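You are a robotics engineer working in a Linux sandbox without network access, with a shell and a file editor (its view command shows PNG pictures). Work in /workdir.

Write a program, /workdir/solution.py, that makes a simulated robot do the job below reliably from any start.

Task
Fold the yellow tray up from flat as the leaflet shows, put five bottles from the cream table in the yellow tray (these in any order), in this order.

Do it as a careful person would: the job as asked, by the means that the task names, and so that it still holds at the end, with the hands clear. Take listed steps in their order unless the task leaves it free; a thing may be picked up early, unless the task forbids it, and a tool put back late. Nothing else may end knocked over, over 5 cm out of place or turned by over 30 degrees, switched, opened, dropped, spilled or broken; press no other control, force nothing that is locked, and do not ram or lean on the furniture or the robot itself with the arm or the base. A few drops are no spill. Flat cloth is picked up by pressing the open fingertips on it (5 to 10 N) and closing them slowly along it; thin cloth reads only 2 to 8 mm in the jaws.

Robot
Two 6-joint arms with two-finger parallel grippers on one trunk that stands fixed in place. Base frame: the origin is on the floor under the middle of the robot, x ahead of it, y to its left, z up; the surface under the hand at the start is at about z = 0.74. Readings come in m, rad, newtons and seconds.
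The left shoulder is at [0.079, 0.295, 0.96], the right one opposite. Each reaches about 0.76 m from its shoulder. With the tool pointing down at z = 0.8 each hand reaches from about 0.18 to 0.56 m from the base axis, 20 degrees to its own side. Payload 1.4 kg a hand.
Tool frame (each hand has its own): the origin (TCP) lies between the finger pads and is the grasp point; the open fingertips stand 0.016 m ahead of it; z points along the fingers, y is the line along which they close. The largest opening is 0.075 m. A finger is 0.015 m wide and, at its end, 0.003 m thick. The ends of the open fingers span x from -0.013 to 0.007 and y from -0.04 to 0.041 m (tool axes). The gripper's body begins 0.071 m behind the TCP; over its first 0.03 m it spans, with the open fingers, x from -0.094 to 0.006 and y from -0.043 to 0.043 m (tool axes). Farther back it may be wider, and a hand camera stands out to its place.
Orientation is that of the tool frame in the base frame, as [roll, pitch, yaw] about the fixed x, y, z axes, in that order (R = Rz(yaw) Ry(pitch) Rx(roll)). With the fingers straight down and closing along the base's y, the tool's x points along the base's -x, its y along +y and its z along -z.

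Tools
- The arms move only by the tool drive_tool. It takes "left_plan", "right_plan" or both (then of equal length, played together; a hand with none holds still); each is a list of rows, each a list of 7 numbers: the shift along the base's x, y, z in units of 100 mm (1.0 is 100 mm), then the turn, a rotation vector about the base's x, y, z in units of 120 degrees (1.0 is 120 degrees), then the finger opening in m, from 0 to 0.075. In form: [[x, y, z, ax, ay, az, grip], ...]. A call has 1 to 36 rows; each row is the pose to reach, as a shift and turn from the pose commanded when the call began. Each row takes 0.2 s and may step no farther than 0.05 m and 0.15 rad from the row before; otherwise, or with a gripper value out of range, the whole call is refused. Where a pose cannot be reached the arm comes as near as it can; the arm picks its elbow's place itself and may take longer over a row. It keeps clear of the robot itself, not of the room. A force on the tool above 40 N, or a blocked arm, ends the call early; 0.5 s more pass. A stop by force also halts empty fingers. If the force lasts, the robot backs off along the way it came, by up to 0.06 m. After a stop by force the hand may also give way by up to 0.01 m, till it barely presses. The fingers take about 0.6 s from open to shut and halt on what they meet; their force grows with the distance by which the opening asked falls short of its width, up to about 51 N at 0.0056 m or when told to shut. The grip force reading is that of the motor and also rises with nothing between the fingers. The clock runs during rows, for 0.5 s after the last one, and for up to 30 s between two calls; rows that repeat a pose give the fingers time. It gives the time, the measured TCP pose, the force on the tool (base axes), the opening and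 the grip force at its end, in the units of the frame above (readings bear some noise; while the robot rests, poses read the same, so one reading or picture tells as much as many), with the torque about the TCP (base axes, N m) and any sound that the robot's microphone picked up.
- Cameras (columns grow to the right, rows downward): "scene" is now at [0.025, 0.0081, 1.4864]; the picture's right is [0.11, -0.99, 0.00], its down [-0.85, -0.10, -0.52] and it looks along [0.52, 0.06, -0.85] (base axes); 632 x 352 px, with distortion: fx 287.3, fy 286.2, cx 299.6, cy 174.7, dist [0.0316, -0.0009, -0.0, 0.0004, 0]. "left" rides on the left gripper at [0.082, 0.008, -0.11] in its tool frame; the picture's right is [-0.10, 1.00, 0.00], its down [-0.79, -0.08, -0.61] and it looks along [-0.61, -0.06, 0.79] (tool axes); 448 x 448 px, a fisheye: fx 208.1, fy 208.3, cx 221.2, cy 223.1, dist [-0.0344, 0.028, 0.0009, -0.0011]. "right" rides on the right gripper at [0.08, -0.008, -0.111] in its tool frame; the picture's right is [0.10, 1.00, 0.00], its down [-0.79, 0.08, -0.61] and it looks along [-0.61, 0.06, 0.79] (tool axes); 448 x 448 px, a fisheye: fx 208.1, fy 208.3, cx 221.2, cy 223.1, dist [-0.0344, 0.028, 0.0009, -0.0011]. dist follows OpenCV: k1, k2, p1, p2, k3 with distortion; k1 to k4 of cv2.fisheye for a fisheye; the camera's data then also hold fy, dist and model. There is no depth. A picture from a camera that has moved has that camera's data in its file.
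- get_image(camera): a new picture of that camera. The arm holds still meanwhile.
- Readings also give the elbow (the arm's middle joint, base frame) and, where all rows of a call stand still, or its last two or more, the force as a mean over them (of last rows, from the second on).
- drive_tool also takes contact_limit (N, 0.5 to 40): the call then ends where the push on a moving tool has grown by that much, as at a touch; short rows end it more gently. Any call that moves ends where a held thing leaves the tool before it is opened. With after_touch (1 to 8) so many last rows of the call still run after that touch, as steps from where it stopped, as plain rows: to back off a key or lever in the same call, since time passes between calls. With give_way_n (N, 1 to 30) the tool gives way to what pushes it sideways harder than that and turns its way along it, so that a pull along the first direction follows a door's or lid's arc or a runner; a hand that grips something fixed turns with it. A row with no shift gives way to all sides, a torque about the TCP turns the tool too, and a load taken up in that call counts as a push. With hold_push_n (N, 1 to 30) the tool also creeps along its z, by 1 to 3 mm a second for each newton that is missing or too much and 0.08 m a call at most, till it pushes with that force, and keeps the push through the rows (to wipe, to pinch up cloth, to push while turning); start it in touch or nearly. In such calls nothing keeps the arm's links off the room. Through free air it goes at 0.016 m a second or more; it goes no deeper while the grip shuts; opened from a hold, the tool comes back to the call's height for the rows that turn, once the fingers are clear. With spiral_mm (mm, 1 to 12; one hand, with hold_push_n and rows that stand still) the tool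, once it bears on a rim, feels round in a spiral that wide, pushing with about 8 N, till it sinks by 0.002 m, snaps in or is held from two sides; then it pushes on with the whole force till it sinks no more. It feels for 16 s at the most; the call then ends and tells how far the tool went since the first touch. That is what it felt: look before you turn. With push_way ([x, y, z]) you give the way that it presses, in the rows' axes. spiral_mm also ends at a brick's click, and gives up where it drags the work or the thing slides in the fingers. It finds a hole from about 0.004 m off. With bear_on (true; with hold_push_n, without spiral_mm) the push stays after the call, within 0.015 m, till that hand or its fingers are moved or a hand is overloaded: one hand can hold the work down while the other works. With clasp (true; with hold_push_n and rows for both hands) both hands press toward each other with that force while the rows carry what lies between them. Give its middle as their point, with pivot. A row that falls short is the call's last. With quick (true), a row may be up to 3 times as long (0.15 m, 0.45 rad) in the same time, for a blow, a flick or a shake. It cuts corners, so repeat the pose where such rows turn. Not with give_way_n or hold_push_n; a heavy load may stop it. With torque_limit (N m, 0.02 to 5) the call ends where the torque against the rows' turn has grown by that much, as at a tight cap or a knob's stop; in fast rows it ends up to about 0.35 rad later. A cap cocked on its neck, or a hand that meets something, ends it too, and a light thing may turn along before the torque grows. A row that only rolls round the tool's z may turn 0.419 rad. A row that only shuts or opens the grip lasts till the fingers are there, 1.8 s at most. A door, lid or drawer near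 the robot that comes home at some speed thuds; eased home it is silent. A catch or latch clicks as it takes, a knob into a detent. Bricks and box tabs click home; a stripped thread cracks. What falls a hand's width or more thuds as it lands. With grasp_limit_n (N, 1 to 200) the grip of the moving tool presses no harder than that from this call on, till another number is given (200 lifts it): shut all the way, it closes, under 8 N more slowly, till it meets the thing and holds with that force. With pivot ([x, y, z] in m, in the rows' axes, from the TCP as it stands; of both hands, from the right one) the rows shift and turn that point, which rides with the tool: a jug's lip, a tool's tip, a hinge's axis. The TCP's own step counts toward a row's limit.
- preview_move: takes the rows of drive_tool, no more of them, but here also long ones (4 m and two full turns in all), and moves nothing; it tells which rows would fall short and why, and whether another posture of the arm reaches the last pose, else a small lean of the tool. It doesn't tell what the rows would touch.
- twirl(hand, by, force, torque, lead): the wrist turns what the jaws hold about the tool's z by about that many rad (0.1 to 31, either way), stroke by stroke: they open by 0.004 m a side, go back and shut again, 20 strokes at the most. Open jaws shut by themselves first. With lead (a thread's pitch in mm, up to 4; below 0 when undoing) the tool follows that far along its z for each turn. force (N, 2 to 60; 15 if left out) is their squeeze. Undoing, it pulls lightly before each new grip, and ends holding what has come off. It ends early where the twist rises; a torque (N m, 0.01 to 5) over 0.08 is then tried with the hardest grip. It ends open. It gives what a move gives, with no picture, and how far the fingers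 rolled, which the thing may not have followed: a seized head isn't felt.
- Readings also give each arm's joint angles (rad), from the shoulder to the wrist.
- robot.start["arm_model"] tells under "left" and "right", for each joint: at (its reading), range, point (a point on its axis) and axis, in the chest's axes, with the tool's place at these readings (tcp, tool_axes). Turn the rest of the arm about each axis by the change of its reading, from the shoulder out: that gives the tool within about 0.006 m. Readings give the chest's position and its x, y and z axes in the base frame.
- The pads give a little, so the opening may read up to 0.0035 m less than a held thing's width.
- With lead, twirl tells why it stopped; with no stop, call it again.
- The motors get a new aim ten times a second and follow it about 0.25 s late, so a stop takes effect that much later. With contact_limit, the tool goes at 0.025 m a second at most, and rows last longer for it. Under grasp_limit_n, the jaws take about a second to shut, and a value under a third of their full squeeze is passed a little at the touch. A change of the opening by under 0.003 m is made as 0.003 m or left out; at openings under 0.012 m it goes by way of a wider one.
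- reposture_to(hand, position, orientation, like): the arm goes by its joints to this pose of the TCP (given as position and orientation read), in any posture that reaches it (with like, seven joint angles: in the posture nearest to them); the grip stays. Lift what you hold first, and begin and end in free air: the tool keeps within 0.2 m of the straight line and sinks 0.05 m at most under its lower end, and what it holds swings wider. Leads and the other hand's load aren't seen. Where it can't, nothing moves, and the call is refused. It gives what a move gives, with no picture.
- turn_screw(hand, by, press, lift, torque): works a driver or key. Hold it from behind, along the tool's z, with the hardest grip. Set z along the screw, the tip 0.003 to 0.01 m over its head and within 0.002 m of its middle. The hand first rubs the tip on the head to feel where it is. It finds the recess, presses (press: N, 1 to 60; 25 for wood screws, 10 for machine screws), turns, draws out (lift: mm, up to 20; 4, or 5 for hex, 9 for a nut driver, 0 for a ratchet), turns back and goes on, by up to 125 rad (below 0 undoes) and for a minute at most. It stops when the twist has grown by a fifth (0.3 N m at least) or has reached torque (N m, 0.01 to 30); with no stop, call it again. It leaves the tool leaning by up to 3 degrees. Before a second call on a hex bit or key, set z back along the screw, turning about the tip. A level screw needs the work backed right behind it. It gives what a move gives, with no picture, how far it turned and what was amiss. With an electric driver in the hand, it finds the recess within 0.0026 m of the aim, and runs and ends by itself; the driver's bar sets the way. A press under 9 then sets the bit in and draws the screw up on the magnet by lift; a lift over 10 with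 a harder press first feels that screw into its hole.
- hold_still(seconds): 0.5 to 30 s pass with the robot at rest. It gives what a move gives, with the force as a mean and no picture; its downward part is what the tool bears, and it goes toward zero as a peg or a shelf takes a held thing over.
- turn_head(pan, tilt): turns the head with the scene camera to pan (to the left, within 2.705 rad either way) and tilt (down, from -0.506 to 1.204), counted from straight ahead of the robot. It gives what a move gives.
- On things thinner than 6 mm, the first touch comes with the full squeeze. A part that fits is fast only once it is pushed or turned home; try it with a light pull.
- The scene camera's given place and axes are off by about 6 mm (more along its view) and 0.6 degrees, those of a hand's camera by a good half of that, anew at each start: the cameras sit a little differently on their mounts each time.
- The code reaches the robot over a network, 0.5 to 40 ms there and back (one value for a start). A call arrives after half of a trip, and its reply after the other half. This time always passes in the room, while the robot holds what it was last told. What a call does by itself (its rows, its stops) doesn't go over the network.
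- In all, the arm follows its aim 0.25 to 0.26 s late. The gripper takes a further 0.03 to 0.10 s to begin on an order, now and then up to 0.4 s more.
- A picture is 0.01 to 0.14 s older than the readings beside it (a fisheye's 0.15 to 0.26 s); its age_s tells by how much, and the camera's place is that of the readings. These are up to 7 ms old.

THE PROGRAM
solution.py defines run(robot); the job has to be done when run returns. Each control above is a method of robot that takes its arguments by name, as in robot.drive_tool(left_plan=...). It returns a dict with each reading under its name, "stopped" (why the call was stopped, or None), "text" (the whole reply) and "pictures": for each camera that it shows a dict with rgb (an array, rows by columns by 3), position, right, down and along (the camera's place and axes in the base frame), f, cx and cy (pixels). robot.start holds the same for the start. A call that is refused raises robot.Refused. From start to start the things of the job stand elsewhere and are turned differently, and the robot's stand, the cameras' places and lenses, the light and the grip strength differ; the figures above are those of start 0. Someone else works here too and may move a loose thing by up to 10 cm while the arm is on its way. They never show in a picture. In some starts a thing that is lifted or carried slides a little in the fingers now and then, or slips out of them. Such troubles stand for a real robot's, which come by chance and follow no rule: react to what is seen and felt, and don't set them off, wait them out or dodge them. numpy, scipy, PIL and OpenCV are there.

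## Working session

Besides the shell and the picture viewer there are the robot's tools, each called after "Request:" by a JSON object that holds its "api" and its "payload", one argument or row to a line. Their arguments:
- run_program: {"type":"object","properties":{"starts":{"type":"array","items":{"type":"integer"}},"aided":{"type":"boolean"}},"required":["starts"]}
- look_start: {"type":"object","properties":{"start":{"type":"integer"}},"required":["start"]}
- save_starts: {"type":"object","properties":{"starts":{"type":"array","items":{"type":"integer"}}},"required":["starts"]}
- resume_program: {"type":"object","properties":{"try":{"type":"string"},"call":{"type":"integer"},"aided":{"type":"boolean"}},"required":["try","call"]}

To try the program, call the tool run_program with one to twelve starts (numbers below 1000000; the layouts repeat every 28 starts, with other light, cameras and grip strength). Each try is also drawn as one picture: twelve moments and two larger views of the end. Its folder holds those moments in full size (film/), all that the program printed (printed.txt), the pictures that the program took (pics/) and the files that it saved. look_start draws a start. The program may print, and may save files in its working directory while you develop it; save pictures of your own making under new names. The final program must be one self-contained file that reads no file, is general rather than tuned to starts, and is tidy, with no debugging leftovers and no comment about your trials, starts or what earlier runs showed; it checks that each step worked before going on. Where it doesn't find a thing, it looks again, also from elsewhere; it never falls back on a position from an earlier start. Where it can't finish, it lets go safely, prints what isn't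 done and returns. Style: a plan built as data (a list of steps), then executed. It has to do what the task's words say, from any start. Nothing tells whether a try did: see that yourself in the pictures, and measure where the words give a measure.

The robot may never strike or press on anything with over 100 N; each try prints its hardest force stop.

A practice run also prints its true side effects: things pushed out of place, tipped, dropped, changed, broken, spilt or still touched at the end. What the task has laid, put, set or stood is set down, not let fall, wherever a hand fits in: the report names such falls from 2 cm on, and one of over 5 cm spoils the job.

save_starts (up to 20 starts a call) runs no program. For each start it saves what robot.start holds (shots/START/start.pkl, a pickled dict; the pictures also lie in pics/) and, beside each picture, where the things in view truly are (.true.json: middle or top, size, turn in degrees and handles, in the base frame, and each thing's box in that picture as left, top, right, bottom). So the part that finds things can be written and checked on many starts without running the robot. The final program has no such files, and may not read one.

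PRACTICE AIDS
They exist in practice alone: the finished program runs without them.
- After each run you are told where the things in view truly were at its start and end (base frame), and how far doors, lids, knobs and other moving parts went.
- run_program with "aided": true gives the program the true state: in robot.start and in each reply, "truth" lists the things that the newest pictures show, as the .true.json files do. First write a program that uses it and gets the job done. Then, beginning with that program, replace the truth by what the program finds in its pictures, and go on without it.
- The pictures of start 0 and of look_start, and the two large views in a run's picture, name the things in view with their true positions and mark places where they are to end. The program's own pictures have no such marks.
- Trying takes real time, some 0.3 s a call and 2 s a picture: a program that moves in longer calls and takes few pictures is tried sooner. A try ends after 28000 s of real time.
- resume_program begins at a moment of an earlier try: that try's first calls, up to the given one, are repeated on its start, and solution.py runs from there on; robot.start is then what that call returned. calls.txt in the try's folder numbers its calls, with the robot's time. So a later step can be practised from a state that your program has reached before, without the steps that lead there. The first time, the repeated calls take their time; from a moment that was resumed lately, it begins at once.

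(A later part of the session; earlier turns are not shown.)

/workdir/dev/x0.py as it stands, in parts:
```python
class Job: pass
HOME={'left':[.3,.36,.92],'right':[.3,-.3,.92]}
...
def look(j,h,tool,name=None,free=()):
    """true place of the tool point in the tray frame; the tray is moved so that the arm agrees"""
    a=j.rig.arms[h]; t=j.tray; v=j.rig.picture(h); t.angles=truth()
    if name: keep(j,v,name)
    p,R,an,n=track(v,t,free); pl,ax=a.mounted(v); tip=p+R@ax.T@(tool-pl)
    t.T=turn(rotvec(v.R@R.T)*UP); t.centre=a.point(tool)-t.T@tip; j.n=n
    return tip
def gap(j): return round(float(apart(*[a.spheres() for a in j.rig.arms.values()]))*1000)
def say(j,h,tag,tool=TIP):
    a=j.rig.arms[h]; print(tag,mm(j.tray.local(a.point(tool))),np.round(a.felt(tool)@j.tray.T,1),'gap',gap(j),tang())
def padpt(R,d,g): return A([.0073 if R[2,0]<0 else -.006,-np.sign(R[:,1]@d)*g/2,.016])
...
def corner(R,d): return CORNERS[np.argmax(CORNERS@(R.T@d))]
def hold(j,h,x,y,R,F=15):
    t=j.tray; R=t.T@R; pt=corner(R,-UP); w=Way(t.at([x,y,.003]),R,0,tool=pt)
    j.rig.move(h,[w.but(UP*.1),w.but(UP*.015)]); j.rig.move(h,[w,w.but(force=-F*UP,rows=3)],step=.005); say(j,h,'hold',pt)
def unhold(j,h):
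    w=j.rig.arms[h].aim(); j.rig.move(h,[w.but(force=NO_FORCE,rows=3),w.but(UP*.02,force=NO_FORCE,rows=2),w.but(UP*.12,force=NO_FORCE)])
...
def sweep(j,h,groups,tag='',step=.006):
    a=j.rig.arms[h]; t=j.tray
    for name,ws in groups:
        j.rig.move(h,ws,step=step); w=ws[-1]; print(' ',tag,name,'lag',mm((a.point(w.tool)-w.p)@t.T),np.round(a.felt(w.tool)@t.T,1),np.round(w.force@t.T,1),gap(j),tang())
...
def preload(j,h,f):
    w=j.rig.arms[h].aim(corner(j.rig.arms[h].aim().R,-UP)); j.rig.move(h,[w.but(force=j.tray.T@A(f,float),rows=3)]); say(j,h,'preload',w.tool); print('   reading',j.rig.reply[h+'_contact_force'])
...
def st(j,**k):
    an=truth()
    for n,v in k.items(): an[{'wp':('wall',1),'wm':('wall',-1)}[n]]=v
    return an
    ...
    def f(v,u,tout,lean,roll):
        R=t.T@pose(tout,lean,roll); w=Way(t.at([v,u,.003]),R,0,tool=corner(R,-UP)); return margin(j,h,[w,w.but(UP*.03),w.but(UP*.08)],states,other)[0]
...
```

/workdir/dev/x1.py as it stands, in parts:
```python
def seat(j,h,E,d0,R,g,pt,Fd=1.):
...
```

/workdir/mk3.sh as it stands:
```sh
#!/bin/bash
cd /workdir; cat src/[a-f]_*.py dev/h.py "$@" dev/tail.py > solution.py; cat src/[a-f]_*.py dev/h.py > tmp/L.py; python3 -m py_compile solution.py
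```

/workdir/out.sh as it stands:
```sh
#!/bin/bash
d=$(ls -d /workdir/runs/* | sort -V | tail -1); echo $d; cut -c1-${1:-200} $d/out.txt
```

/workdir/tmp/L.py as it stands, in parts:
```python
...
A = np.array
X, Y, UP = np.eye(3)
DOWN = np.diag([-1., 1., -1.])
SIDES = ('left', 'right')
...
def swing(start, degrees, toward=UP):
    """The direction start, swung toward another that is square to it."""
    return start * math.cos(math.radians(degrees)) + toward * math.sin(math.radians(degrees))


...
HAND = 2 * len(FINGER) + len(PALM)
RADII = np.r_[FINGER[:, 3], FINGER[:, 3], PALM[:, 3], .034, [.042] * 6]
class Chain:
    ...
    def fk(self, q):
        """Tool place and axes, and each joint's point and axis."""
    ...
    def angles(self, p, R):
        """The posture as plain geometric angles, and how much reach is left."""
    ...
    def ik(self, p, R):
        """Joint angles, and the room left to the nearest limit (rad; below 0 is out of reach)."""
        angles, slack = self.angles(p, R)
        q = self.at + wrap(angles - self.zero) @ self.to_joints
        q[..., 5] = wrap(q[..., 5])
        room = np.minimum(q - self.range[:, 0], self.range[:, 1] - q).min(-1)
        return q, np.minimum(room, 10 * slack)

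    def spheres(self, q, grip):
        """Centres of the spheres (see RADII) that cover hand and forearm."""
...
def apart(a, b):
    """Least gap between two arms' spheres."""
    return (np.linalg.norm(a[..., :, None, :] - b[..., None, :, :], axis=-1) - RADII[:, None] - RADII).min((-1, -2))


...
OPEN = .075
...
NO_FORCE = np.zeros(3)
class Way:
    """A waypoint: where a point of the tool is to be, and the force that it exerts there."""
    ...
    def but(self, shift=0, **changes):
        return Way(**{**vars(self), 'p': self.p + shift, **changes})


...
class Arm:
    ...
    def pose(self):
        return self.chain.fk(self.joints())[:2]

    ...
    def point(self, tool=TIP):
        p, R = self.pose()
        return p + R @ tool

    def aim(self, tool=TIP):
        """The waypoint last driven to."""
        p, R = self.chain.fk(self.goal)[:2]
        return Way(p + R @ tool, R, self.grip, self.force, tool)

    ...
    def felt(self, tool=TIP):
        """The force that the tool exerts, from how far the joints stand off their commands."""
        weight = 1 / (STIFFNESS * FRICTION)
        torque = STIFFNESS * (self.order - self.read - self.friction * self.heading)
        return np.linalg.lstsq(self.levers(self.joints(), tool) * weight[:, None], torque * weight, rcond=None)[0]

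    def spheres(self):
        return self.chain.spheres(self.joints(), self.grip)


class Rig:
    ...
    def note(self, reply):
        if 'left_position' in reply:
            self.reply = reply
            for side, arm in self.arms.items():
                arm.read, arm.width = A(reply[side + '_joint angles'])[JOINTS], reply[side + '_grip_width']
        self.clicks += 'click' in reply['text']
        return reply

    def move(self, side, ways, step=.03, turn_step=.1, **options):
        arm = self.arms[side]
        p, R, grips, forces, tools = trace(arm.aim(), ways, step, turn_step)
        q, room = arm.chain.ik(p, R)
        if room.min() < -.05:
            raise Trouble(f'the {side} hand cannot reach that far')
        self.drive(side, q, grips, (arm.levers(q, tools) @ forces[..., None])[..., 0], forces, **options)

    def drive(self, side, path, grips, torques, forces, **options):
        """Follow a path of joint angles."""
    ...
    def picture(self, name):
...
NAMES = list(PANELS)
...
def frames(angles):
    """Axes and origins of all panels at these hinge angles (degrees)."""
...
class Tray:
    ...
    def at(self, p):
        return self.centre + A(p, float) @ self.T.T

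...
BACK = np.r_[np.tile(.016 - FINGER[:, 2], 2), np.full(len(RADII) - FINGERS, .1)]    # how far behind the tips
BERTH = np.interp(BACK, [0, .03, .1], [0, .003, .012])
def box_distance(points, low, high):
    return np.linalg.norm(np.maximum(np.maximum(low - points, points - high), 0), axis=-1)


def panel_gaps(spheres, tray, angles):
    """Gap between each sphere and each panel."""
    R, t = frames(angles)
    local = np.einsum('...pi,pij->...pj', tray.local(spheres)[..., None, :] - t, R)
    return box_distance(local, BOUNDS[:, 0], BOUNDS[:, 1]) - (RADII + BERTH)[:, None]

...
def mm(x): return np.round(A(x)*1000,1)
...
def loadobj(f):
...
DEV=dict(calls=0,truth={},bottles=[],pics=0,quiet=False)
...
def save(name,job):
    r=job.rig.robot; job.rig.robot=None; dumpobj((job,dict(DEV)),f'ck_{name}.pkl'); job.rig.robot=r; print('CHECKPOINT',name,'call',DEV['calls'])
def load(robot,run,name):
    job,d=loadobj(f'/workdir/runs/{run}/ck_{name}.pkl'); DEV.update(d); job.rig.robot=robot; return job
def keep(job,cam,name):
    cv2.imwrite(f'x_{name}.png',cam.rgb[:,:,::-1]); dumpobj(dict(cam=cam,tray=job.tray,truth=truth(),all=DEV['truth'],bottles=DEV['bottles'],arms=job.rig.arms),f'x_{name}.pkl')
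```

```bash
cd /workdir && cat > dev/y0.py <<'E'
import copy
def state(t,pin=None,**k):
    n=copy.copy(t); n.angles=dict(t.angles)
    for a,v in k.items(): n.angles[{'wp':('wall',1),'wm':('wall',-1)}[a]]=v
    if pin:
        R,o=[f[NAMES.index(('wall',pin))] for f in frames(n.angles)]; n.T=t.T@R.T; n.centre=t.centre-n.T@o
    return n
def bulk(j,h,ways):
    a=j.rig.arms[h]
    R=A([w.R for w in ways]); p=A([w.p-w.R@w.tool for w in ways]); q,room=a.chain.ik(p,R); S=a.chain.spheres(q,A([w.grip for w in ways]))
    m=dict(reach=room.min()/10,table=(S[...,2]-.74-RADII-BERTH)[:,BACK>.02].min(),body=(box_distance(S,A([-1,-1,0]),A([.13,1,.92]))-RADII-.045)[:,:HAND+1].min())
    return m,S
def clear(S,st,touch=()):
    pg=panel_gaps(S,st,st.angles)
    for n in touch: pg[...,BACK<.03,NAMES.index(n)]=1
    return pg.min()
def pair(holders,workers,tag):
    """each: (cost,label,margins,spheres)"""
    sc=lambda c:min(min(c[2].values()),.012)-c[0]
    H=sorted(holders,key=sc,reverse=True)[:40]; W=sorted(workers,key=sc,reverse=True)[:40]; res=[]
    for a in H:
        for b in W:
            if a[1][0]==b[1][0]: continue
            g=apart(a[3][:1],b[3]).min()-.02
            res.append((min(min(a[2].values()),min(b[2].values()),g,.012)-a[0]-b[0]-.05*abs(a[1][2]-b[1][1]),a,b,g))
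    s,a,b,g=max(res,key=lambda r:r[0]); f=lambda m:{k:round(v*1000) for k,v in m.items()}
    print(tag,round(s*1000,1),'hold',a[1],f(a[2]),'work',b[1],f(b[2]),'gap',round(g*1000)); return a[1],b[1]
def plan_pin(j,s,top):
    t=j.tray; ths=[0,top/2,top]; key='wp' if s>0 else 'wm'; sts=[state(t,s,**{key:th}) for th in ths]; Hs=[];Ws=[]
    for h in SIDES:
        for u in np.arange(-.09,.091,.03):
            for tout in(-15,0,15,30):
                for lean in(-40,-25,-10,10,25,40):
                    for roll in(-90,-45,0,45,90):
                        R=t.T@pose(tout,lean,roll); w=Way(t.at([s*.104,u,.003]),R,0,tool=corner(R,-UP)); m,S=bulk(j,h,[w,w.but(UP*.05)])
                        if m['reach']<0: continue
                        m['tray']=min(clear(S[0],st,[('wall',s)]) for st in sts); Hs.append((abs(lean)*3e-5+abs(tout)*3e-5,(h,s*.104,u,tout,lean,roll),m,S))
            for tout in s*A([-10,-5,0,8,15]):
                for lean in(-30,-20,-10,0,10,20,30):
                    for roll in(-90,90):
                        R=t.T@pose(tout,lean,roll); pt=padpt(R,t.T@X*s,OPEN); m,S=bulk(j,h,[Way(st.at([-s*.1173,u,0]),R,OPEN,tool=pt) for st in sts])
                        if m['reach']<0: continue
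                        m['tray']=min(clear(x,st,[('wall',-s),'floor']) for x,st in zip(S,sts)); Ws.append((abs(lean)*5e-5+abs(s*tout-8)*2e-4,(h,u,tout,lean,roll),m,S))
    return pair(Hs,Ws,f'pin{s}')
def pinlift(j,s,top,N=4.5,wait=8):
    t=j.tray; (hh,v,u,*o),(h,uw,*ow)=plan_pin(j,s,top); a=j.rig.arms[h]
    hold(j,hh,v,u,pose(*o),20); preload(j,hh,[-s*2,0,-20])
    R=t.T@pose(*ow); d0=-s*X; L=.1863; pt=padpt(R,-t.T@d0,OPEN)
    w=seat(j,h,A([-s*.1173,uw,0]),d0,R,OPEN,pt); d=t.T@d0; H=w.p-d*L
    def wp(th,n=N,m=1): return Way(H+swing(d,th)*L,R,None,-swing(d,th)*n+swing(d,th+90)*m*min(th/10,1)*1.3,pt)
    sweep(j,h,[('in',[w.but(force=-d*N-UP,rows=5),w.but(force=-d*N,rows=3)]),('3',[wp(th) for th in(.15,.3,.5,.8,1.2,2,3)])]+[(th,[wp(th-5),wp(th)]) for th in(10,20,30,40,50,top)],step=.012)
    j.rig.note(j.rig.robot.hold_still(seconds=wait)); keep(j,j.rig.picture('scene'),f'top{s}'); say(j,h,'top',pt)
    sweep(j,h,[(th,[wp(th+5,n,0),wp(th,n,0)]) for th,n in((45,3),(35,2),(25,1),(20,0))],step=.012)
    w=a.aim(pt); j.rig.move(h,[w.but(d*.03)]); keep(j,j.rig.picture('scene'),f'let{s}'); say(j,h,'let',pt)
    unhold(j,hh); keep(j,j.rig.picture('scene'),f'free{s}'); say(j,hh,'free')
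E
cat > tmp/p.py <<'E'
exec(open('/workdir/tmp/L.py').read()); exec(open('/workdir/dev/x0.py').read()); exec(open('/workdir/dev/x1.py').read()); exec(open('/workdir/dev/y0.py').read())
j,d=loadobj('/workdir/runs/032_start19/ck_cal.pkl'); DEV.update(d)
for s in(1,-1):
    for top in (35,55): t0=time.time(); plan_pin(j,s,top); print(time.time()-t0)
E
./mk3.sh dev/x0.py dev/x1.py dev/y0.py; python3 tmp/p.py
```

```text
pin1 8.7 hold ('left', 0.104, np.float64(-0.03), 0, -25, -90) {'reach': 20, 'table': 23, 'body': 310, 'tray': 20} work ('right', np.float64(-0.06), np.int64(8), 20, 90) {'reach': 85, 'table': 20, 'body': 101, 'tray': 19} gap 15
5.041283369064331
pin1 7.2 hold ('left', 0.104, np.float64(0.06), 0, -10, 90) {'reach': 12, 'table': 20, 'body': 291, 'tray': 17} work ('right', np.float64(0.0), np.int64(8), 20, 90) {'reach': 39, 'table': 20, 'body': 92, 'tray': 19} gap 19
4.225452423095703
pin-1 10.7 hold ('right', -0.104, np.float64(0.0), 0, 10, 90) {'reach': 72, 'table': 24, 'body': 96, 'tray': 21} work ('left', np.float64(0.0), np.int64(-8), -20, -90) {'reach': 17, 'table': 20, 'body': 244, 'tray': 19} gap 18
5.400545120239258
pin-1 7.2 hold ('left', -0.104, np.float64(-0.06), 15, -10, -90) {'reach': 99, 'table': 23, 'body': 80, 'tray': 20} work ('right', np.float64(-0.09), np.int64(0), 20, 90) {'reach': 14, 'table': 21, 'body': 203, 'tray': 17} gap 19
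5.644733905792236
```

```bash
cd /workdir && cat > dev/y1.py <<'E'
def run(robot):
    j=load(robot,'032_start19','cal'); t=j.tray
    pinlift(j,1,58); save('far',j)
E
./mk3.sh dev/x0.py dev/x1.py dev/y0.py dev/y1.py
```

```text
(no output)
```

Request:
{"api": "resume_program", "payload": {
  "try": "032_start19",
  "call": 29,
  "aided": true
}}

```text
start 19: the program ran to its end; ended at 90 s after 25 calls; force stops 0; side effects: none; picture: runs/049_start19/film.png
truly, at the start (base frame, m): yellow tray middle [0.431, 0.049, 0.741], turned 98.0 degrees; bottle middle [0.46, 0.326, 0.778], turned -20.0 degrees; yellow tray inside top [0.427, 0.049, 0.743], turned 98.0 degrees; bottle middle [0.596, 0.3, 0.778], turned 58.0 degrees; bottle middle [0.374, -0.218, 0.778], turned 150.0 degrees; bottle middle [0.341, 0.332, 0.778], turned -94.0 degrees; bottle middle [0.428, -0.296, 0.778], turned -58.0 degrees; yellow tray left back ear middle [0.359, -0.103, 0.741], turned to 0.0 degrees (shut 90.0, open 0.0); yellow tray right back ear middle [0.321, 0.176, 0.741], turned to 0.0 degrees (shut 90.0, open 0.0); yellow tray right wall top middle [0.408, 0.212, 0.741], turned to 0.0 degrees (shut 90.0, open 0.0); yellow tray right inner wall middle [0.405, 0.239, 0.741], turned to 0.0 degrees (shut 90.0, open 0.0); yellow tray right outer wall middle [0.412, 0.185, 0.741], turned to 0.0 degrees (shut 90.0, open 0.0); yellow tray back wall middle [0.338, 0.036, 0.741], turned to 0.0 degrees (shut 90.0, open 0.0); yellow tray left outer wall middle [0.449, -0.087, 0.741], turned to 0.0 degrees (shut 90.0, open 0.0); yellow tray left wall top middle [0.453, -0.114, 0.741], turned to 0.0 degrees (shut 90.0, open 0.0); yellow tray left inner wall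 middle [0.457, -0.141, 0.741], turned to 0.0 degrees (shut 90.0, open 0.0)
truly, at the end (base frame, m): yellow tray middle [0.43, 0.049, 0.742], turned 98.0 degrees; bottle middle [0.46, 0.326, 0.778], turned -20.0 degrees; yellow tray inside top [0.426, 0.048, 0.743], turned 98.0 degrees; bottle middle [0.596, 0.3, 0.778], turned 58.0 degrees; bottle middle [0.374, -0.218, 0.778], turned 150.0 degrees; bottle middle [0.341, 0.332, 0.778], turned -94.0 degrees; bottle middle [0.428, -0.296, 0.778], turned -58.0 degrees; yellow tray back wall middle [0.338, 0.036, 0.742], turned to 0.7 degrees (shut 90.0, open 0.0); yellow tray front wall middle [0.523, 0.061, 0.742], turned to -0.1 degrees (shut 90.0, open 0.0); yellow tray right back ear middle [0.32, 0.175, 0.742], turned to 0.4 degrees (shut 90.0, open 0.0); yellow tray right front ear middle [0.502, 0.2, 0.742], turned to 0.6 degrees (shut 90.0, open 0.0); yellow tray left back ear middle [0.359, -0.103, 0.742], turned to -0.0 degrees (shut 90.0, open 0.0); yellow tray right outer wall middle [0.412, 0.185, 0.742], turned to 0.1 degrees (shut 90.0, open 0.0); yellow tray left outer wall middle [0.449, -0.088, 0.742], turned to -0.0 degrees (shut 90.0, open 0.0); yellow tray right wall top middle [0.408, 0.212, 0.742], turned to 0.0 degrees (shut 90.0, open 0.0); yellow tray left wall top middle [0.453, -0.115, 0.742], turned to 0.0 degrees (shut 90.0, open 0.0)
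truly, parts that move: yellow tray left back ear turns from 90 (shut) to 0 (open) degrees: 0 at the start, -0.2 to 0 on the way, -0 at the end; yellow tray right back ear turns from 90 (shut) to 0 (open) degrees: 0 at the start, 0 to 0.4 on the way, 0.4 at the end; yellow tray right wall top turns from 90 (shut) to 0 (open) degrees: 0 at the start, 0 to 0 on the way, 0 at the end; yellow tray right inner wall turns from 90 (shut) to 0 (open) degrees: 0 at the start, 0 to 0 on the way, -0 at the end; yellow tray right outer wall turns from 90 (shut) to 0 (open) degrees: 0 at the start, 0 to 0.1 on the way, 0.1 at the end; yellow tray back wall turns from 90 (shut) to 0 (open) degrees: 0 at the start, 0 to 2 on the way, 0.7 at the end; yellow tray left outer wall turns from 90 (shut) to 0 (open) degrees: 0 at the start, -0.1 to 0 on the way, -0 at the end; yellow tray left wall top turns from 90 (shut) to 0 (open) degrees: 0 at the start, 0 to 0 on the way, 0 at the end
```

```bash
cd /workdir && ./out.sh 220
```

```text
/workdir/runs/049_start19
pin1 7.2 hold ('left', 0.104, np.float64(0.06), 0, -10, 90) {'reach': 12, 'table': 20, 'body': 291, 'tray': 17} work ('right', np.float64(0.0), np.int64(8), 20, 90) {'reach': 31, 'table': 20, 'body': 92, 'tray': 19} gap 
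hold [99.9 61.5 -0. ] [ -0.    0.3 -18.6] gap 319 
preload [96.8 62.4 -1.3] [ -2.    0.4 -18.2] gap 320 
   reading [-0.3, 1.3, 22.4]
  land [-125.5   -1.2    4.1] [-0.  -0.2  1. ] 105 88
  land [-122.1    1.7   -0.1] [ 0.1 -0.1  0.6] 107 85
   in lag [2.  4.6 1.1] [ 4.3 -0.7  0.2] [4.5 0.  0. ] 79 
   3 lag [2.9 4.7 0.2] [ 4.1 -1.   1.3] [4.5 0.  0.2] 81 w+=3
   10 lag [3.2 5.  0.3] [ 4.  -1.2  2.4] [4.7 0.  0.5] 86 w+=8 w-=1
   20 lag [ 1.3  3.7 -1.4] [ 4.5 -0.7  0.1] [ 4.7 -0.  -0.3] 88 w+=9 w-=2
   30 lag [30.2  4.   5.7] [ 0.4 -0.6  0.6] [ 4.5  0.  -1.1] 63 w-=1
   40 lag [26.9  0.5 -0.9] [-0.2 -0.8  2.4] [ 4.3  0.  -1.9] 48 w-=1
   50 lag [25.2 -3.4 -4.4] [-0.3 -0.3  1.9] [ 3.9  0.  -2.6] 29 w-=1
   58 lag [21.6 -3.8 -8.7] [-0.2 -0.2  1.4] [ 3.5 -0.  -3.1] 17 w-=1
top [ -7.2  -2.5 149.8] [-0.2 -0.1  1.1] gap 17 w-=1
   45 lag [12.8 -1.1 -4.3] [ 0.4  0.4 -1.8] [ 2.1  0.  -2.1] 46 w-=1
   35 lag [ 9.9  0.6 -3.1] [ 0.1 -0.2  0.3] [ 1.6  0.  -1.1] 65 
   25 lag [7.4 0.1 0.7] [-0.1  0.2 -0.2] [ 0.9  0.  -0.4] 80 
   20 lag [0.9 0.6 1.5] [-0.2  0.1  0.1] [0. 0. 0.] 89 
let [-138.3    1.8   61.8] [ 0.3  0.4 -1. ] gap 111 
free [104.8  56.1 120.2] [ 0.2  0.1 -0.5] gap 111 
CHECKPOINT far call 54
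cpu 4 s
```

View /workdir/runs/049_start19/film.png

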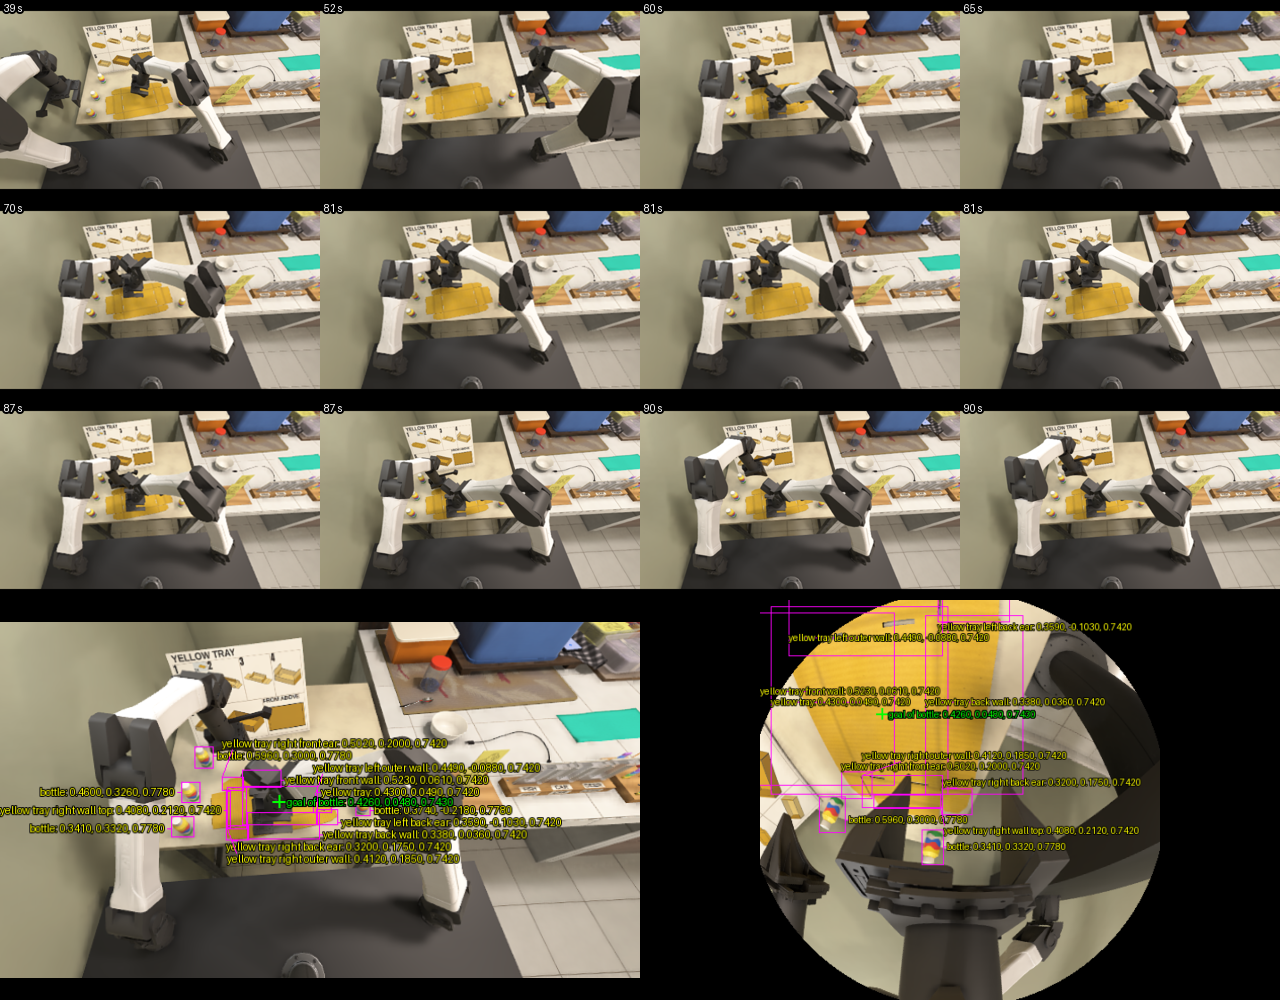

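```bash
cd /workdir && sed -i 's/s\*\.104/s*.083/g' dev/y0.py && sed -i 's/(10,20,30,40,50,top)/(10,15,20,25,30,40,50,top)/' dev/y0.py && ./mk3.sh dev/x0.py dev/x1.py dev/y0.py dev/y1.py
```

```text
(no output)
```

Request:
{"api": "resume_program", "payload": {
  "try": "032_start19",
  "call": 29,
  "aided": true
}}

```text
start 19: the program ran to its end; ended at 43 s after 0 calls; force stops 0; side effects: none; picture: runs/050_start19/film.png
truly, at the start (base frame, m): yellow tray middle [0.431, 0.049, 0.741], turned 98.0 degrees; bottle middle [0.46, 0.326, 0.778], turned -20.0 degrees; yellow tray inside top [0.427, 0.049, 0.743], turned 98.0 degrees; bottle middle [0.596, 0.3, 0.778], turned 58.0 degrees; bottle middle [0.374, -0.218, 0.778], turned 150.0 degrees; bottle middle [0.341, 0.332, 0.778], turned -94.0 degrees; bottle middle [0.428, -0.296, 0.778], turned -58.0 degrees; yellow tray left back ear middle [0.359, -0.103, 0.741], turned to 0.0 degrees (shut 90.0, open 0.0); yellow tray right back ear middle [0.321, 0.176, 0.741], turned to 0.0 degrees (shut 90.0, open 0.0); yellow tray right wall top middle [0.408, 0.212, 0.741], turned to 0.0 degrees (shut 90.0, open 0.0); yellow tray right inner wall middle [0.405, 0.239, 0.741], turned to 0.0 degrees (shut 90.0, open 0.0); yellow tray right outer wall middle [0.412, 0.185, 0.741], turned to 0.0 degrees (shut 90.0, open 0.0); yellow tray back wall middle [0.338, 0.036, 0.741], turned to 0.0 degrees (shut 90.0, open 0.0); yellow tray left outer wall middle [0.449, -0.087, 0.741], turned to 0.0 degrees (shut 90.0, open 0.0); yellow tray left wall top middle [0.453, -0.114, 0.741], turned to 0.0 degrees (shut 90.0, open 0.0); yellow tray left inner wall middle [0.457, -0.141, 0.741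], turned to 0.0 degrees (shut 90.0, open 0.0)
truly, at the end (base frame, m): yellow tray middle [0.431, 0.049, 0.741], turned 98.0 degrees; bottle middle [0.46, 0.326, 0.778], turned -20.0 degrees; yellow tray inside top [0.427, 0.049, 0.743], turned 98.0 degrees; bottle middle [0.596, 0.3, 0.778], turned 58.0 degrees; bottle middle [0.374, -0.218, 0.778], turned 150.0 degrees; bottle middle [0.341, 0.332, 0.778], turned -94.0 degrees; bottle middle [0.428, -0.296, 0.778], turned -58.0 degrees; deer card middle [0.353, -0.452, 0.824], turned -90.0 degrees; yellow tray right inner wall middle [0.405, 0.239, 0.741], turned to 0.0 degrees (shut 90.0, open 0.0); yellow tray right wall top middle [0.408, 0.212, 0.741], turned to 0.0 degrees (shut 90.0, open 0.0); yellow tray right back ear middle [0.321, 0.176, 0.741], turned to 0.0 degrees (shut 90.0, open 0.0); yellow tray right outer wall middle [0.412, 0.185, 0.741], turned to 0.0 degrees (shut 90.0, open 0.0); fish card middle [0.415, -0.53, 0.824], turned -90.0 degrees; yellow tray left back ear middle [0.359, -0.103, 0.741], turned to 0.0 degrees (shut 90.0, open 0.0); yellow tray left inner wall middle [0.457, -0.141, 0.741], turned to 0.0 degrees (shut 90.0, open 0.0); yellow tray left wall top middle [0.453, -0.114, 0.741], turned to 0.0 degrees (shut 90.0, open 0.0)
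truly, parts that move: yellow tray left back ear turns from 90 (shut) to 0 (open) degrees: 0 at the start, 0 to 0 on the way, 0 at the end; yellow tray right back ear turns from 90 (shut) to 0 (open) degrees: 0 at the start, 0 to 0 on the way, 0 at the end; yellow tray right wall top turns from 90 (shut) to 0 (open) degrees: 0 at the start, 0 to 0 on the way, 0 at the end; yellow tray right inner wall turns from 90 (shut) to 0 (open) degrees: 0 at the start, 0 to 0 on the way, 0 at the end; yellow tray right outer wall turns from 90 (shut) to 0 (open) degrees: 0 at the start, 0 to 0 on the way, 0 at the end; yellow tray back wall turns from 90 (shut) to 0 (open) degrees: 0 at the start, 0 to 0 on the way, 0 at the end; yellow tray left outer wall turns from 90 (shut) to 0 (open) degrees: 0 at the start, 0 to 0 on the way, 0 at the end; yellow tray left wall top turns from 90 (shut) to 0 (open) degrees: 0 at the start, 0 to 0 on the way, 0 at the end
```

```bash
cd /workdir && ./out.sh 220
```

```text
/workdir/runs/050_start19
pin1 5.1 hold ('left', 0.083, np.float64(0.03), -15, -10, 90) {'reach': 13, 'table': 18, 'body': 296, 'tray': 10} work ('right', np.float64(-0.03), np.int64(8), 20, 90) {'reach': 45, 'table': 20, 'body': 96, 'tray': 19} 
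Traceback (most recent call last):
  File "solution.py", line 877, in run
    try: _run(Spy(robot))
         ~~~~^^^^^^^^^^^^
  File "solution.py", line 872, in run
    pinlift(j,1,58); save('far',j)
    ~~~~~~~^^^^^^^^
  File "solution.py", line 861, in pinlift
    hold(j,hh,v,u,pose(*o),20); preload(j,hh,[-s*2,0,-20])
    ~~~~^^^^^^^^^^^^^^^^^^^^^^
  File "solution.py", line 648, in hold
    j.rig.move(h,[w.but(UP*.1),w.but(UP*.015)]); j.rig.move(h,[w,w.but(force=-F*UP,rows=3)],step=.005); say(j,h,'hold',pt)
    ~~~~~~~~~~^^^^^^^^^^^^^^^^^^^^^^^^^^^^^^^^^
  File "solution.py", line 325, in move
    raise Trouble(f'the {side} hand cannot reach that far')
<run_path>.Trouble: the left hand cannot reach that far

cpu 4 s
```

```bash
cd /workdir && cat >> dev/y0.py <<'E'
def travel(j,h,w,lift=.25):
    a=j.rig.arms[h]; q,room=a.chain.ik(w.p-w.R@w.tool,w.R); n=max(2,int(abs(q-a.goal).max()/.08)); f=np.arange(1,n+1)/n
    path=a.goal+(q-a.goal)*f[:,None]; bump=np.sin(np.pi*f)*min(lift,abs(q-a.goal).max()*.3)
    z=lambda d:a.chain.fk(path[n//2]+d*np.eye(6)[1])[0][2]
    path[:,1]+=bump*np.sign(z(.01)-z(0))
    j.rig.drive(h,path,a.grip+(w.grip-a.grip)*f,np.zeros((n,6)),np.zeros((n,3)))
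def hold(j,h,x,y,R,F=15):
    t=j.tray; R=t.T@R; pt=corner(R,-UP); w=Way(t.at([x,y,.003]),R,0,tool=pt)
    travel(j,h,w.but(UP*.05)); j.rig.move(h,[w.but(UP*.015)]); j.rig.move(h,[w,w.but(force=-F*UP,rows=3)],step=.005); say(j,h,'hold',pt)
def unhold(j,h):
    w=j.rig.arms[h].aim(); j.rig.move(h,[w.but(force=NO_FORCE,rows=3),w.but(UP*.02,force=NO_FORCE,rows=2),w.but(UP*.06,force=NO_FORCE)])
def away(j,h): travel(j,h,Way(HOME[h],DOWN,j.rig.arms[h].grip))
def seat(j,h,E,d0,R,g,pt,Fd=1.):
    t=j.tray; a=j.rig.arms[h]; p=E+d0*.006; w=Way(t.at(p),R,g,tool=pt)
    travel(j,h,w.but(UP*.05)); j.rig.move(h,[w.but(UP*.008)],step=.02); last=None
    for i in range(6):
        tip=look(j,h,pt); z=a.point(pt)[2]; print('  land',mm(tip),np.round(a.felt(pt)@t.T,1),j.n,gap(j))
        if tip[2]<.0003 or (last is not None and tip[2]<.002 and last-z<.0007): break
        e=(p-tip)*[1,1,0]; last=z
        e[2]=-min(tip[2]+.001,.005) if tip[2]<.004 or abs(e@d0)<.003 else .004-tip[2]
        j.rig.move(h,[a.aim(pt).but(t.T@e,rows=2)],step=.004)
    return Way(a.point(pt)-t.T@d0*((tip-E)@d0),R,g,tool=pt)
E
./mk3.sh dev/x0.py dev/x1.py dev/y0.py dev/y1.py
```

```text
(no output)
```

Request:
{"api": "resume_program", "payload": {
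  "try": "032_start19",
  "call": 29,
  "aided": true
}}

```text
start 19: the program ran to its end; ended at 94 s after 29 calls; force stops 0; side effects: none; picture: runs/051_start19/film.png
truly, at the start (base frame, m): yellow tray middle [0.431, 0.049, 0.741], turned 98.0 degrees; bottle middle [0.46, 0.326, 0.778], turned -20.0 degrees; yellow tray inside top [0.427, 0.049, 0.743], turned 98.0 degrees; bottle middle [0.596, 0.3, 0.778], turned 58.0 degrees; bottle middle [0.374, -0.218, 0.778], turned 150.0 degrees; bottle middle [0.341, 0.332, 0.778], turned -94.0 degrees; bottle middle [0.428, -0.296, 0.778], turned -58.0 degrees; yellow tray left back ear middle [0.359, -0.103, 0.741], turned to 0.0 degrees (shut 90.0, open 0.0); yellow tray right back ear middle [0.321, 0.176, 0.741], turned to 0.0 degrees (shut 90.0, open 0.0); yellow tray right wall top middle [0.408, 0.212, 0.741], turned to 0.0 degrees (shut 90.0, open 0.0); yellow tray right inner wall middle [0.405, 0.239, 0.741], turned to 0.0 degrees (shut 90.0, open 0.0); yellow tray right outer wall middle [0.412, 0.185, 0.741], turned to 0.0 degrees (shut 90.0, open 0.0); yellow tray back wall middle [0.338, 0.036, 0.741], turned to 0.0 degrees (shut 90.0, open 0.0); yellow tray left outer wall middle [0.449, -0.087, 0.741], turned to 0.0 degrees (shut 90.0, open 0.0); yellow tray left wall top middle [0.453, -0.114, 0.741], turned to 0.0 degrees (shut 90.0, open 0.0); yellow tray left inner wall middle [0.457, -0.141, 0.741], turned to 0.0 degrees (shut 90.0, open 0.0)
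truly, at the end (base frame, m): yellow tray middle [0.43, 0.049, 0.741], turned 98.0 degrees; bottle middle [0.46, 0.326, 0.778], turned -20.0 degrees; yellow tray inside top [0.426, 0.048, 0.743], turned 98.0 degrees; bottle middle [0.596, 0.3, 0.778], turned 58.0 degrees; bottle middle [0.374, -0.218, 0.778], turned 150.0 degrees; bottle middle [0.341, 0.332, 0.778], turned -94.0 degrees; bottle middle [0.428, -0.296, 0.778], turned -58.0 degrees; yellow tray front wall middle [0.523, 0.062, 0.742], turned to 0.1 degrees (shut 90.0, open 0.0); yellow tray back wall middle [0.338, 0.036, 0.742], turned to 0.7 degrees (shut 90.0, open 0.0); yellow tray left back ear middle [0.359, -0.103, 0.742], turned to -0.0 degrees (shut 90.0, open 0.0); yellow tray right front ear middle [0.502, 0.201, 0.742], turned to 0.2 degrees (shut 90.0, open 0.0); yellow tray left outer wall middle [0.449, -0.087, 0.742], turned to 0.4 degrees (shut 90.0, open 0.0); yellow tray right outer wall middle [0.412, 0.185, 0.742], turned to 0.5 degrees (shut 90.0, open 0.0); yellow tray left front ear middle [0.541, -0.078, 0.742], turned to 0.1 degrees (shut 90.0, open 0.0); yellow tray left wall top middle [0.453, -0.115, 0.742], turned to -0.0 degrees (shut 90.0, open 0.0); yellow tray right back ear middle [0.32, 0.175, 0.742], turned to -0.0 degrees (shut 90.0, open 0.0)
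truly, parts that move: yellow tray left back ear turns from 90 (shut) to 0 (open) degrees: 0 at the start, -0.2 to 0 on the way, -0 at the end; yellow tray right back ear turns from 90 (shut) to 0 (open) degrees: 0 at the start, 0 to 0 on the way, -0 at the end; yellow tray right wall top turns from 90 (shut) to 0 (open) degrees: 0 at the start, 0 to 0 on the way, -0 at the end; yellow tray right inner wall turns from 90 (shut) to 0 (open) degrees: 0 at the start, 0 to 0 on the way, -0 at the end; yellow tray right outer wall turns from 90 (shut) to 0 (open) degrees: 0 at the start, 0 to 1 on the way, 0.5 at the end; yellow tray back wall turns from 90 (shut) to 0 (open) degrees: 0 at the start, 0 to 2 on the way, 0.7 at the end; yellow tray left outer wall turns from 90 (shut) to 0 (open) degrees: 0 at the start, 0 to 0.6 on the way, 0.4 at the end; yellow tray left wall top turns from 90 (shut) to 0 (open) degrees: 0 at the start, 0 to 0 on the way, -0 at the end
```

```bash
cd /workdir && ./out.sh 220
```

```text
/workdir/runs/051_start19
pin1 5.1 hold ('left', 0.083, np.float64(0.03), -15, -10, 90) {'reach': 13, 'table': 18, 'body': 296, 'tray': 10} work ('right', np.float64(-0.03), np.int64(8), 20, 90) {'reach': 45, 'table': 20, 'body': 96, 'tray': 19} 
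hold [82.2 30.4  0.5] [ -0.    0.4 -18.8] gap 305 
preload [79.9 30.  -0.3] [ -1.9   0.6 -18.5] gap 304 
   reading [1.9, 0.4, 21.7]
  land [-125.8  -30.4    5.8] [ 0.2 -0.2  0.2] 110 91
  land [-122.9  -28.7    0.2] [ 0.2 -0.3  0.9] 108 89
   in lag [1.4 1.9 0.3] [ 4.3 -0.1  0. ] [4.5 0.  0. ] 84 
   3 lag [ 1.6  2.4 -1. ] [ 4.2 -0.5  1. ] [4.5 0.  0.2] 84 w+=3
   10 lag [ 2.1  2.  -0.1] [ 4.3 -0.5  1.3] [ 4.7 -0.   0.5] 88 w+=10 w-=2 o+=1
   15 lag [18.3  2.9  4.4] [ 2.7  0.2 -1.1] [4.7 0.  0.1] 86 
   20 lag [32.8  8.1  8.5] [ 0.5 -0.6  0.3] [ 4.7  0.  -0.3] 79 
   25 lag [31.8  6.8  8.1] [ 0.6 -0.4 -0.4] [ 4.6 -0.  -0.7] 75 
   30 lag [33.4  5.1  8.1] [ 0.4 -0.2 -0.9] [ 4.5 -0.  -1.1] 66 
   40 lag [29.  -0.3 -0.3] [-0.3 -0.3  1.7] [ 4.3  0.  -1.9] 59 
   50 lag [25.  -2.  -4.2] [-0.  -0.1  0.9] [ 3.9 -0.  -2.6] 42 
   58 lag [22.2 -3.3 -9.2] [-0.6 -0.4  2.8] [ 3.5  0.  -3.1] 28 
top [ -6.9 -31.6 149.8] [-0.6 -0.4  2.3] gap 28 
   45 lag [13.  -1.1 -6. ] [ 0.2  0.1 -0.8] [ 2.1  0.  -2.1] 56 
   35 lag [10.5 -0.  -1.9] [-0.  -0.   0.3] [ 1.6 -0.  -1.1] 71 
   25 lag [ 6.2 -0.2 -0.7] [-0.1  0.1  0.5] [ 0.9  0.  -0.4] 92 
   20 lag [ 2.8 -1.4 -0.3] [-0.6  0.2  0.7] [0. 0. 0.] 94 
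let [-137.   -30.3   62. ] [-0.   0.2  0.2] gap 120 
free [81.7 23.7 65.4] [-0.   0.3 -0.9] gap 105 
CHECKPOINT far call 58
cpu 5 s
```

```bash
cd /workdir && cut -c1-170 runs/038_start19/out.txt | tail -22; for r in 041 042 043 044 045; do echo $r; cut -c1-150 runs/${r}_start19/out.txt | grep -E "over|psi|note" | head -16; done
```

```text
flick [ 93.8 158.9  41.3] [-0.5 -2.1  2.2] gap 131 e++=44
  after [ 93.1 194.4  54.7] [-0.  -0.2  1.3] gap 168 e++=17
  tip [ 88.5 183.   24.5] 105
   pre lag [ 0.6 -2.9  0.2] [ 0.   0.4 -0.1] [0. 0. 0.] 189 e++=17
   up lag [0.1 5.  2.1] [ 0.1 -1.1 -1. ] [0. 0. 0.] 146 e++=67
pinch [ 92.1 124.2  35.5] [ 0.3 -0.5 -1. ] gap 180 e++=68
CHECKPOINT pinch call 48
5 hand 4.5 lag [-0.9  1.1 -2.8] tau [ 0.01 -0.74  0.56 -0.09 -0.04  0.05] 179 w+=5 e++=68
10 hand 10.1 lag [-0.3  2.2 -1.9] tau [ 0.25 -0.22 -0.21  0.02 -0.01  0.11] 181 w+=10 e++=68
15 hand 15.0 lag [-0.3  1.6 -2. ] tau [ 0.1  -0.3  -0.08  0.01 -0.03  0.09] 180 w+=15 e++=68
20 hand 19.6 lag [-0.5  1.9 -2.3] tau [ 0.03 -0.46  0.42 -0.1  -0.07  0.05] 179 w+=20 e++=69
30 hand 29.2 lag [-0.5  1.5 -1.7] tau [ 0.15 -0.32  0.56 -0.15 -0.04 -0.07] 178 w+=30 e++=69
40 hand 39.7 lag [0.  1.1 0.5] tau [ 0.29  0.25  0.02 -0.06  0.01 -0.09] 176 w+=40 e++=68
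50 hand 49.7 lag [-0.3  1.2  1.5] tau [ 0.23  0.74 -0.22 -0.08 -0.01 -0.1 ] 176 w+=50 e++=68
60 hand 59.1 lag [-0.1  0.9  4.4] tau [ 0.4   3.25 -0.24 -0.5   0.04 -0.12] 175 w+=59 e++=68
50 hand 49.3 lag [-3.7  2.8 -2.3] tau [ 0.31  0.45 -0.72 -0.11  0.04  0.05] 177 w+=49 e++=68
40 hand 39.4 lag [-3.1  2.1 -2.6] tau [ 0.13  0.1  -0.32 -0.11  0.01  0.08] 177 w+=39 e++=68
30 hand 29.9 lag [-1.4  1.3 -0.1] tau [ 0.07  0.28 -0.18 -0.06 -0.    0.09] 178 w+=29 e++=68
25 hand 25.1 lag [-1.1  1.6 -0.8] tau [ 0.12  0.15 -0.46  0.02 -0.    0.11] 180 w+=25 e++=68
released [ 46.5 146.   88.6] [ 0.2 -0.1 -0.7] gap 187 w+=24 e++=36
CHECKPOINT rel call 62
cpu 1 s
041
  over pre lag [-0.6  0.1 -1.7] [ 0.2 -0.1 -0.7] [0. 0. 0.] 70 w+=24 e++=36
  over 35 lag [ 1.2  0.6 -3.6] [-0.1 -0.1 -0.2] [0. 0. 0.] 70 w+=26 e++=36
  over 45 lag [ 4.3 -0.6 -1.4] [-0.3 -0.1 -1. ] [0. 0. 0.] 69 w+=27 e++=36
  over 55 lag [ 8.1 -0.1 -2.8] [-1.1 -0.1  0.1] [0. 0. 0.] 69 w+=31 e++=36
  over 70 lag [15.6 -1.4 -1.6] [-2.  -0.   0.1] [0. 0. 0.] 68 w+=38 e++=36
  over 80 lag [20.4 -0.9 -0.8] [-2.8 -0.1  0.6] [0. 0. 0.] 68 w+=44 e++=36
  over 90 lag [19.9 -1.7  2.6] [-2.9 -0.   1.2] [0. 0. 0.] 69 w+=27 e++=36
  over 100 lag [ 6.2  1.1 -1.9] [-1.3 -0.3  1.3] [0. 0. 0.] 71 w+=27 e++=36
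  over 110 lag [ 3.2  3.9 -2.6] [-0.8 -0.7  0.7] [0. 0. 0.] 72 w+=27 e++=36
  over 120 lag [ 1.3  3.8 -2.1] [-0.5 -0.6  0.6] [0. 0. 0.] 71 w+=27 e++=36
  over 130 lag [ 0.7  2.9 -2.8] [-0.5 -0.5  0.6] [0. 0. 0.] 69 w+=27 e++=36
  over 140 lag [ 0.9  3.4 -2.6] [-0.5 -0.5  0.6] [0. 0. 0.] 69 w+=27 e++=36
  over 150 lag [ 0.9  3.  -2.1] [-0.3 -0.6 -0.3] [0. 0. 0.] 68 w+=27 e++=36
  over 160 lag [ 0.5  3.  -2.4] [-0.7 -0.3  1.9] [0. 0. 0.] 68 w+=27 e++=36
  over 170 lag [ 0.6  3.9 -1.9] [-0.6 -0.5  1.3] [0. 0. 0.] 68 w+=27 e++=36
042
  over pre lag [ 1.   1.1 -3. ] [ 0.1 -0.2 -1. ] 71 w+=25 e++=36
  over 35 lag [ 3.7  1.1 -5.5] [-1.  -0.2  0.9] 71 w+=26 e++=36
  over 45 lag [ 4.7 -0.8 -0. ] [-1.3 -0.3 -0.1] 69 w+=30 e++=36
  over 55 lag [ 8.6 -1.2 -1. ] [-2.4 -0.2 -0.1] 69 w+=33 e++=36
  over 70 lag [11.4 -1.2 -0.7] [-4.5  0.1  2.2] 68 w+=45 e++=36
  over 80 lag [11.  -0.5  4. ] [-5.9 -0.1  2.2] 69 w+=57 e++=36
  over 90 lag [ 6.8 -0.8  5.1] [-6.5 -0.3  0.9] 70 w+=75 e++=36
  over 100 lag [ 7.4 -0.7  4.3] [-7.3 -0.4  0.5] 72 w+=80 e++=36
  over 110 lag [9.4 0.2 3.7] [-8.4 -0.6  0.6] 74 w+=81 e++=36
  over 120 lag [10.   0.6  7.3] [-9.4 -0.9 -0.3] 74 w+=82 e++=36
  over 130 lag [11.1  1.   9.1] [-10.2  -1.5  -2.1] 73 w+=83 e++=36
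  over 140 lag [15.1 -0.5 13.4] [-10.3  -2.6  -7.9] 72 w+=83 e++=36
    l=push(j,h,[('pre',[w.but(t.T@d*.004),w])]+[(th,[wp(th)]) for th in (35,45,55,70,80,90,100,110,120,130,140,150,160,165)],'over'); look(j,h,pt,f'fl
043
psi 106.96946709942908
  over pre lag [-0.4 -0.4 -3.9] [0.  0.1 0.1] 65 w+=24 e++=36
  over 35 lag [ 0.9 -0.5 -2.6] [-0.2  0.3  0.6] 64 w+=25 e++=36
  over 45 lag [ 3.4 -0.8 -0.7] [-0.9  0.7  1.2] 63 w+=27 e++=36
  over 55 lag [ 5.9 -0.1  1.4] [-1.5  0.6  1. ] 63 w+=30 e++=36
  over 70 lag [-4.9  1.6 -5.3] [-1.3  0.8  2.4] 55 w+=27 e++=36
  over 80 lag [-1.4  1.6  1.9] [-0.5 -0.3  0.3] 56 w+=27 e++=36
  over 90 lag [-3.  -0.2 -3.3] [-0.4  0.   1.3] 52 w+=27 e++=36
  over 100 lag [-0.2 -1.9  1.5] [-0.1  0.1  0.4] 53 w+=27 e++=36
  over 110 lag [-0.6 -0.7 -1.8] [-0.2  0.6  1. ] 52 w+=27 e++=36
  over 120 lag [-0.5 -0.3 -1.1] [0.  0.4 0.3] 52 w+=27 e++=36
  over 130 lag [-0.1  1.2 -2.7] [-0.2  0.5  1. ] 52 w+=27 e++=36
  over 140 lag [ 0.1  1.1 -0.9] [-0.5  0.7  1.7] 52 w+=27 e++=36
  over 150 lag [0.1 0.3 1.4] [-0.4  0.5  1.6] 51 w+=27 e++=36
  over 155 lag [ 1.7 -0.7  4.4] [-0.1 -0.2  0. ] 51 w+=27 e++=36
  over 155 lag [ 2.3 -1.   3.3] [-0.1 -0.4 -0.7] 50 w+=27 e++=36
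044
psi 106.96946709942908
  over pre lag [-0.9  0.4 -3.4] [ 0.1 -0.1 -0. ] 65 w+=25 e++=36
  over 45 lag [ 4.7 -1.5 -1.6] [-0.9  0.6  1.3] 63 w+=25 e++=36
  over 55 lag [ 6.8 -0.7  2.3] [-1.5  0.5  1. ] 63 w+=30 e++=36
  over 62 lag [ 8.9 -0.6  3.3] [-2.4  0.3  0.5] 62 w+=33 e++=36
  over 70 lag [12.3 -2.   7.4] [-3.2 -0.1 -1.2] 60 w+=37 e++=36
  over 75 lag [15.3 -1.8  6.5] [-5.2  0.4 -0.8] 60 w+=37 e++=36
  over 80 lag [15.  -1.4  8. ] [-6.6  0.2 -2.2] 59 w+=41 e++=36
  over 90 lag [16.2 -1.9  8.2] [-7.7 -0.4 -3.9] 56 w+=56 e++=36
  over 100 lag [ 4.6 -2.4  7.2] [-8.3  0.1 -3.7] 52 w+=84 e++=36
  over 110 lag [ 5.7 -2.5  1.8] [-8.9  0.6 -3.5] 52 w+=94 e++=36
   note: 80 ['stopped in row 2 (left hand): the arm was blocked; the commanded pose is now the measured one']
  File "solution.py", line 713, in overfold
    l=push(j,h,[('pre',[w.but(t.T@d*.004),w])]+[(th,[wp(th)]) for th in (45,55,62,70,75,80,90,100,110,120,130,140,150,top,top)],'over',cap=20); j.rig.
045
```

```bash
cd /workdir && sed -i 's/preload(j,hh,\[-s\*2,0,-20\])/preload(j,hh,[-s*3.5,0,-20])/; s/m\*min(th\/10,1)\*1.3/m*min(th\/10,1)*2./' dev/y0.py && sed -i 's/pinlift(j,1,58)/pinlift(j,1,58,7.5)/' dev/y1.py && sed -i 's/(10,15,20,25,30,40,50,top)/(8,10,12,15,20,25,30,40,50,top)/; s/\[wp(th-5),wp(th)\]/[wp(th).but(rows=2)]/' dev/y0.py && ./mk3.sh dev/x0.py dev/x1.py dev/y0.py dev/y1.py
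```

```text
(no output)
```

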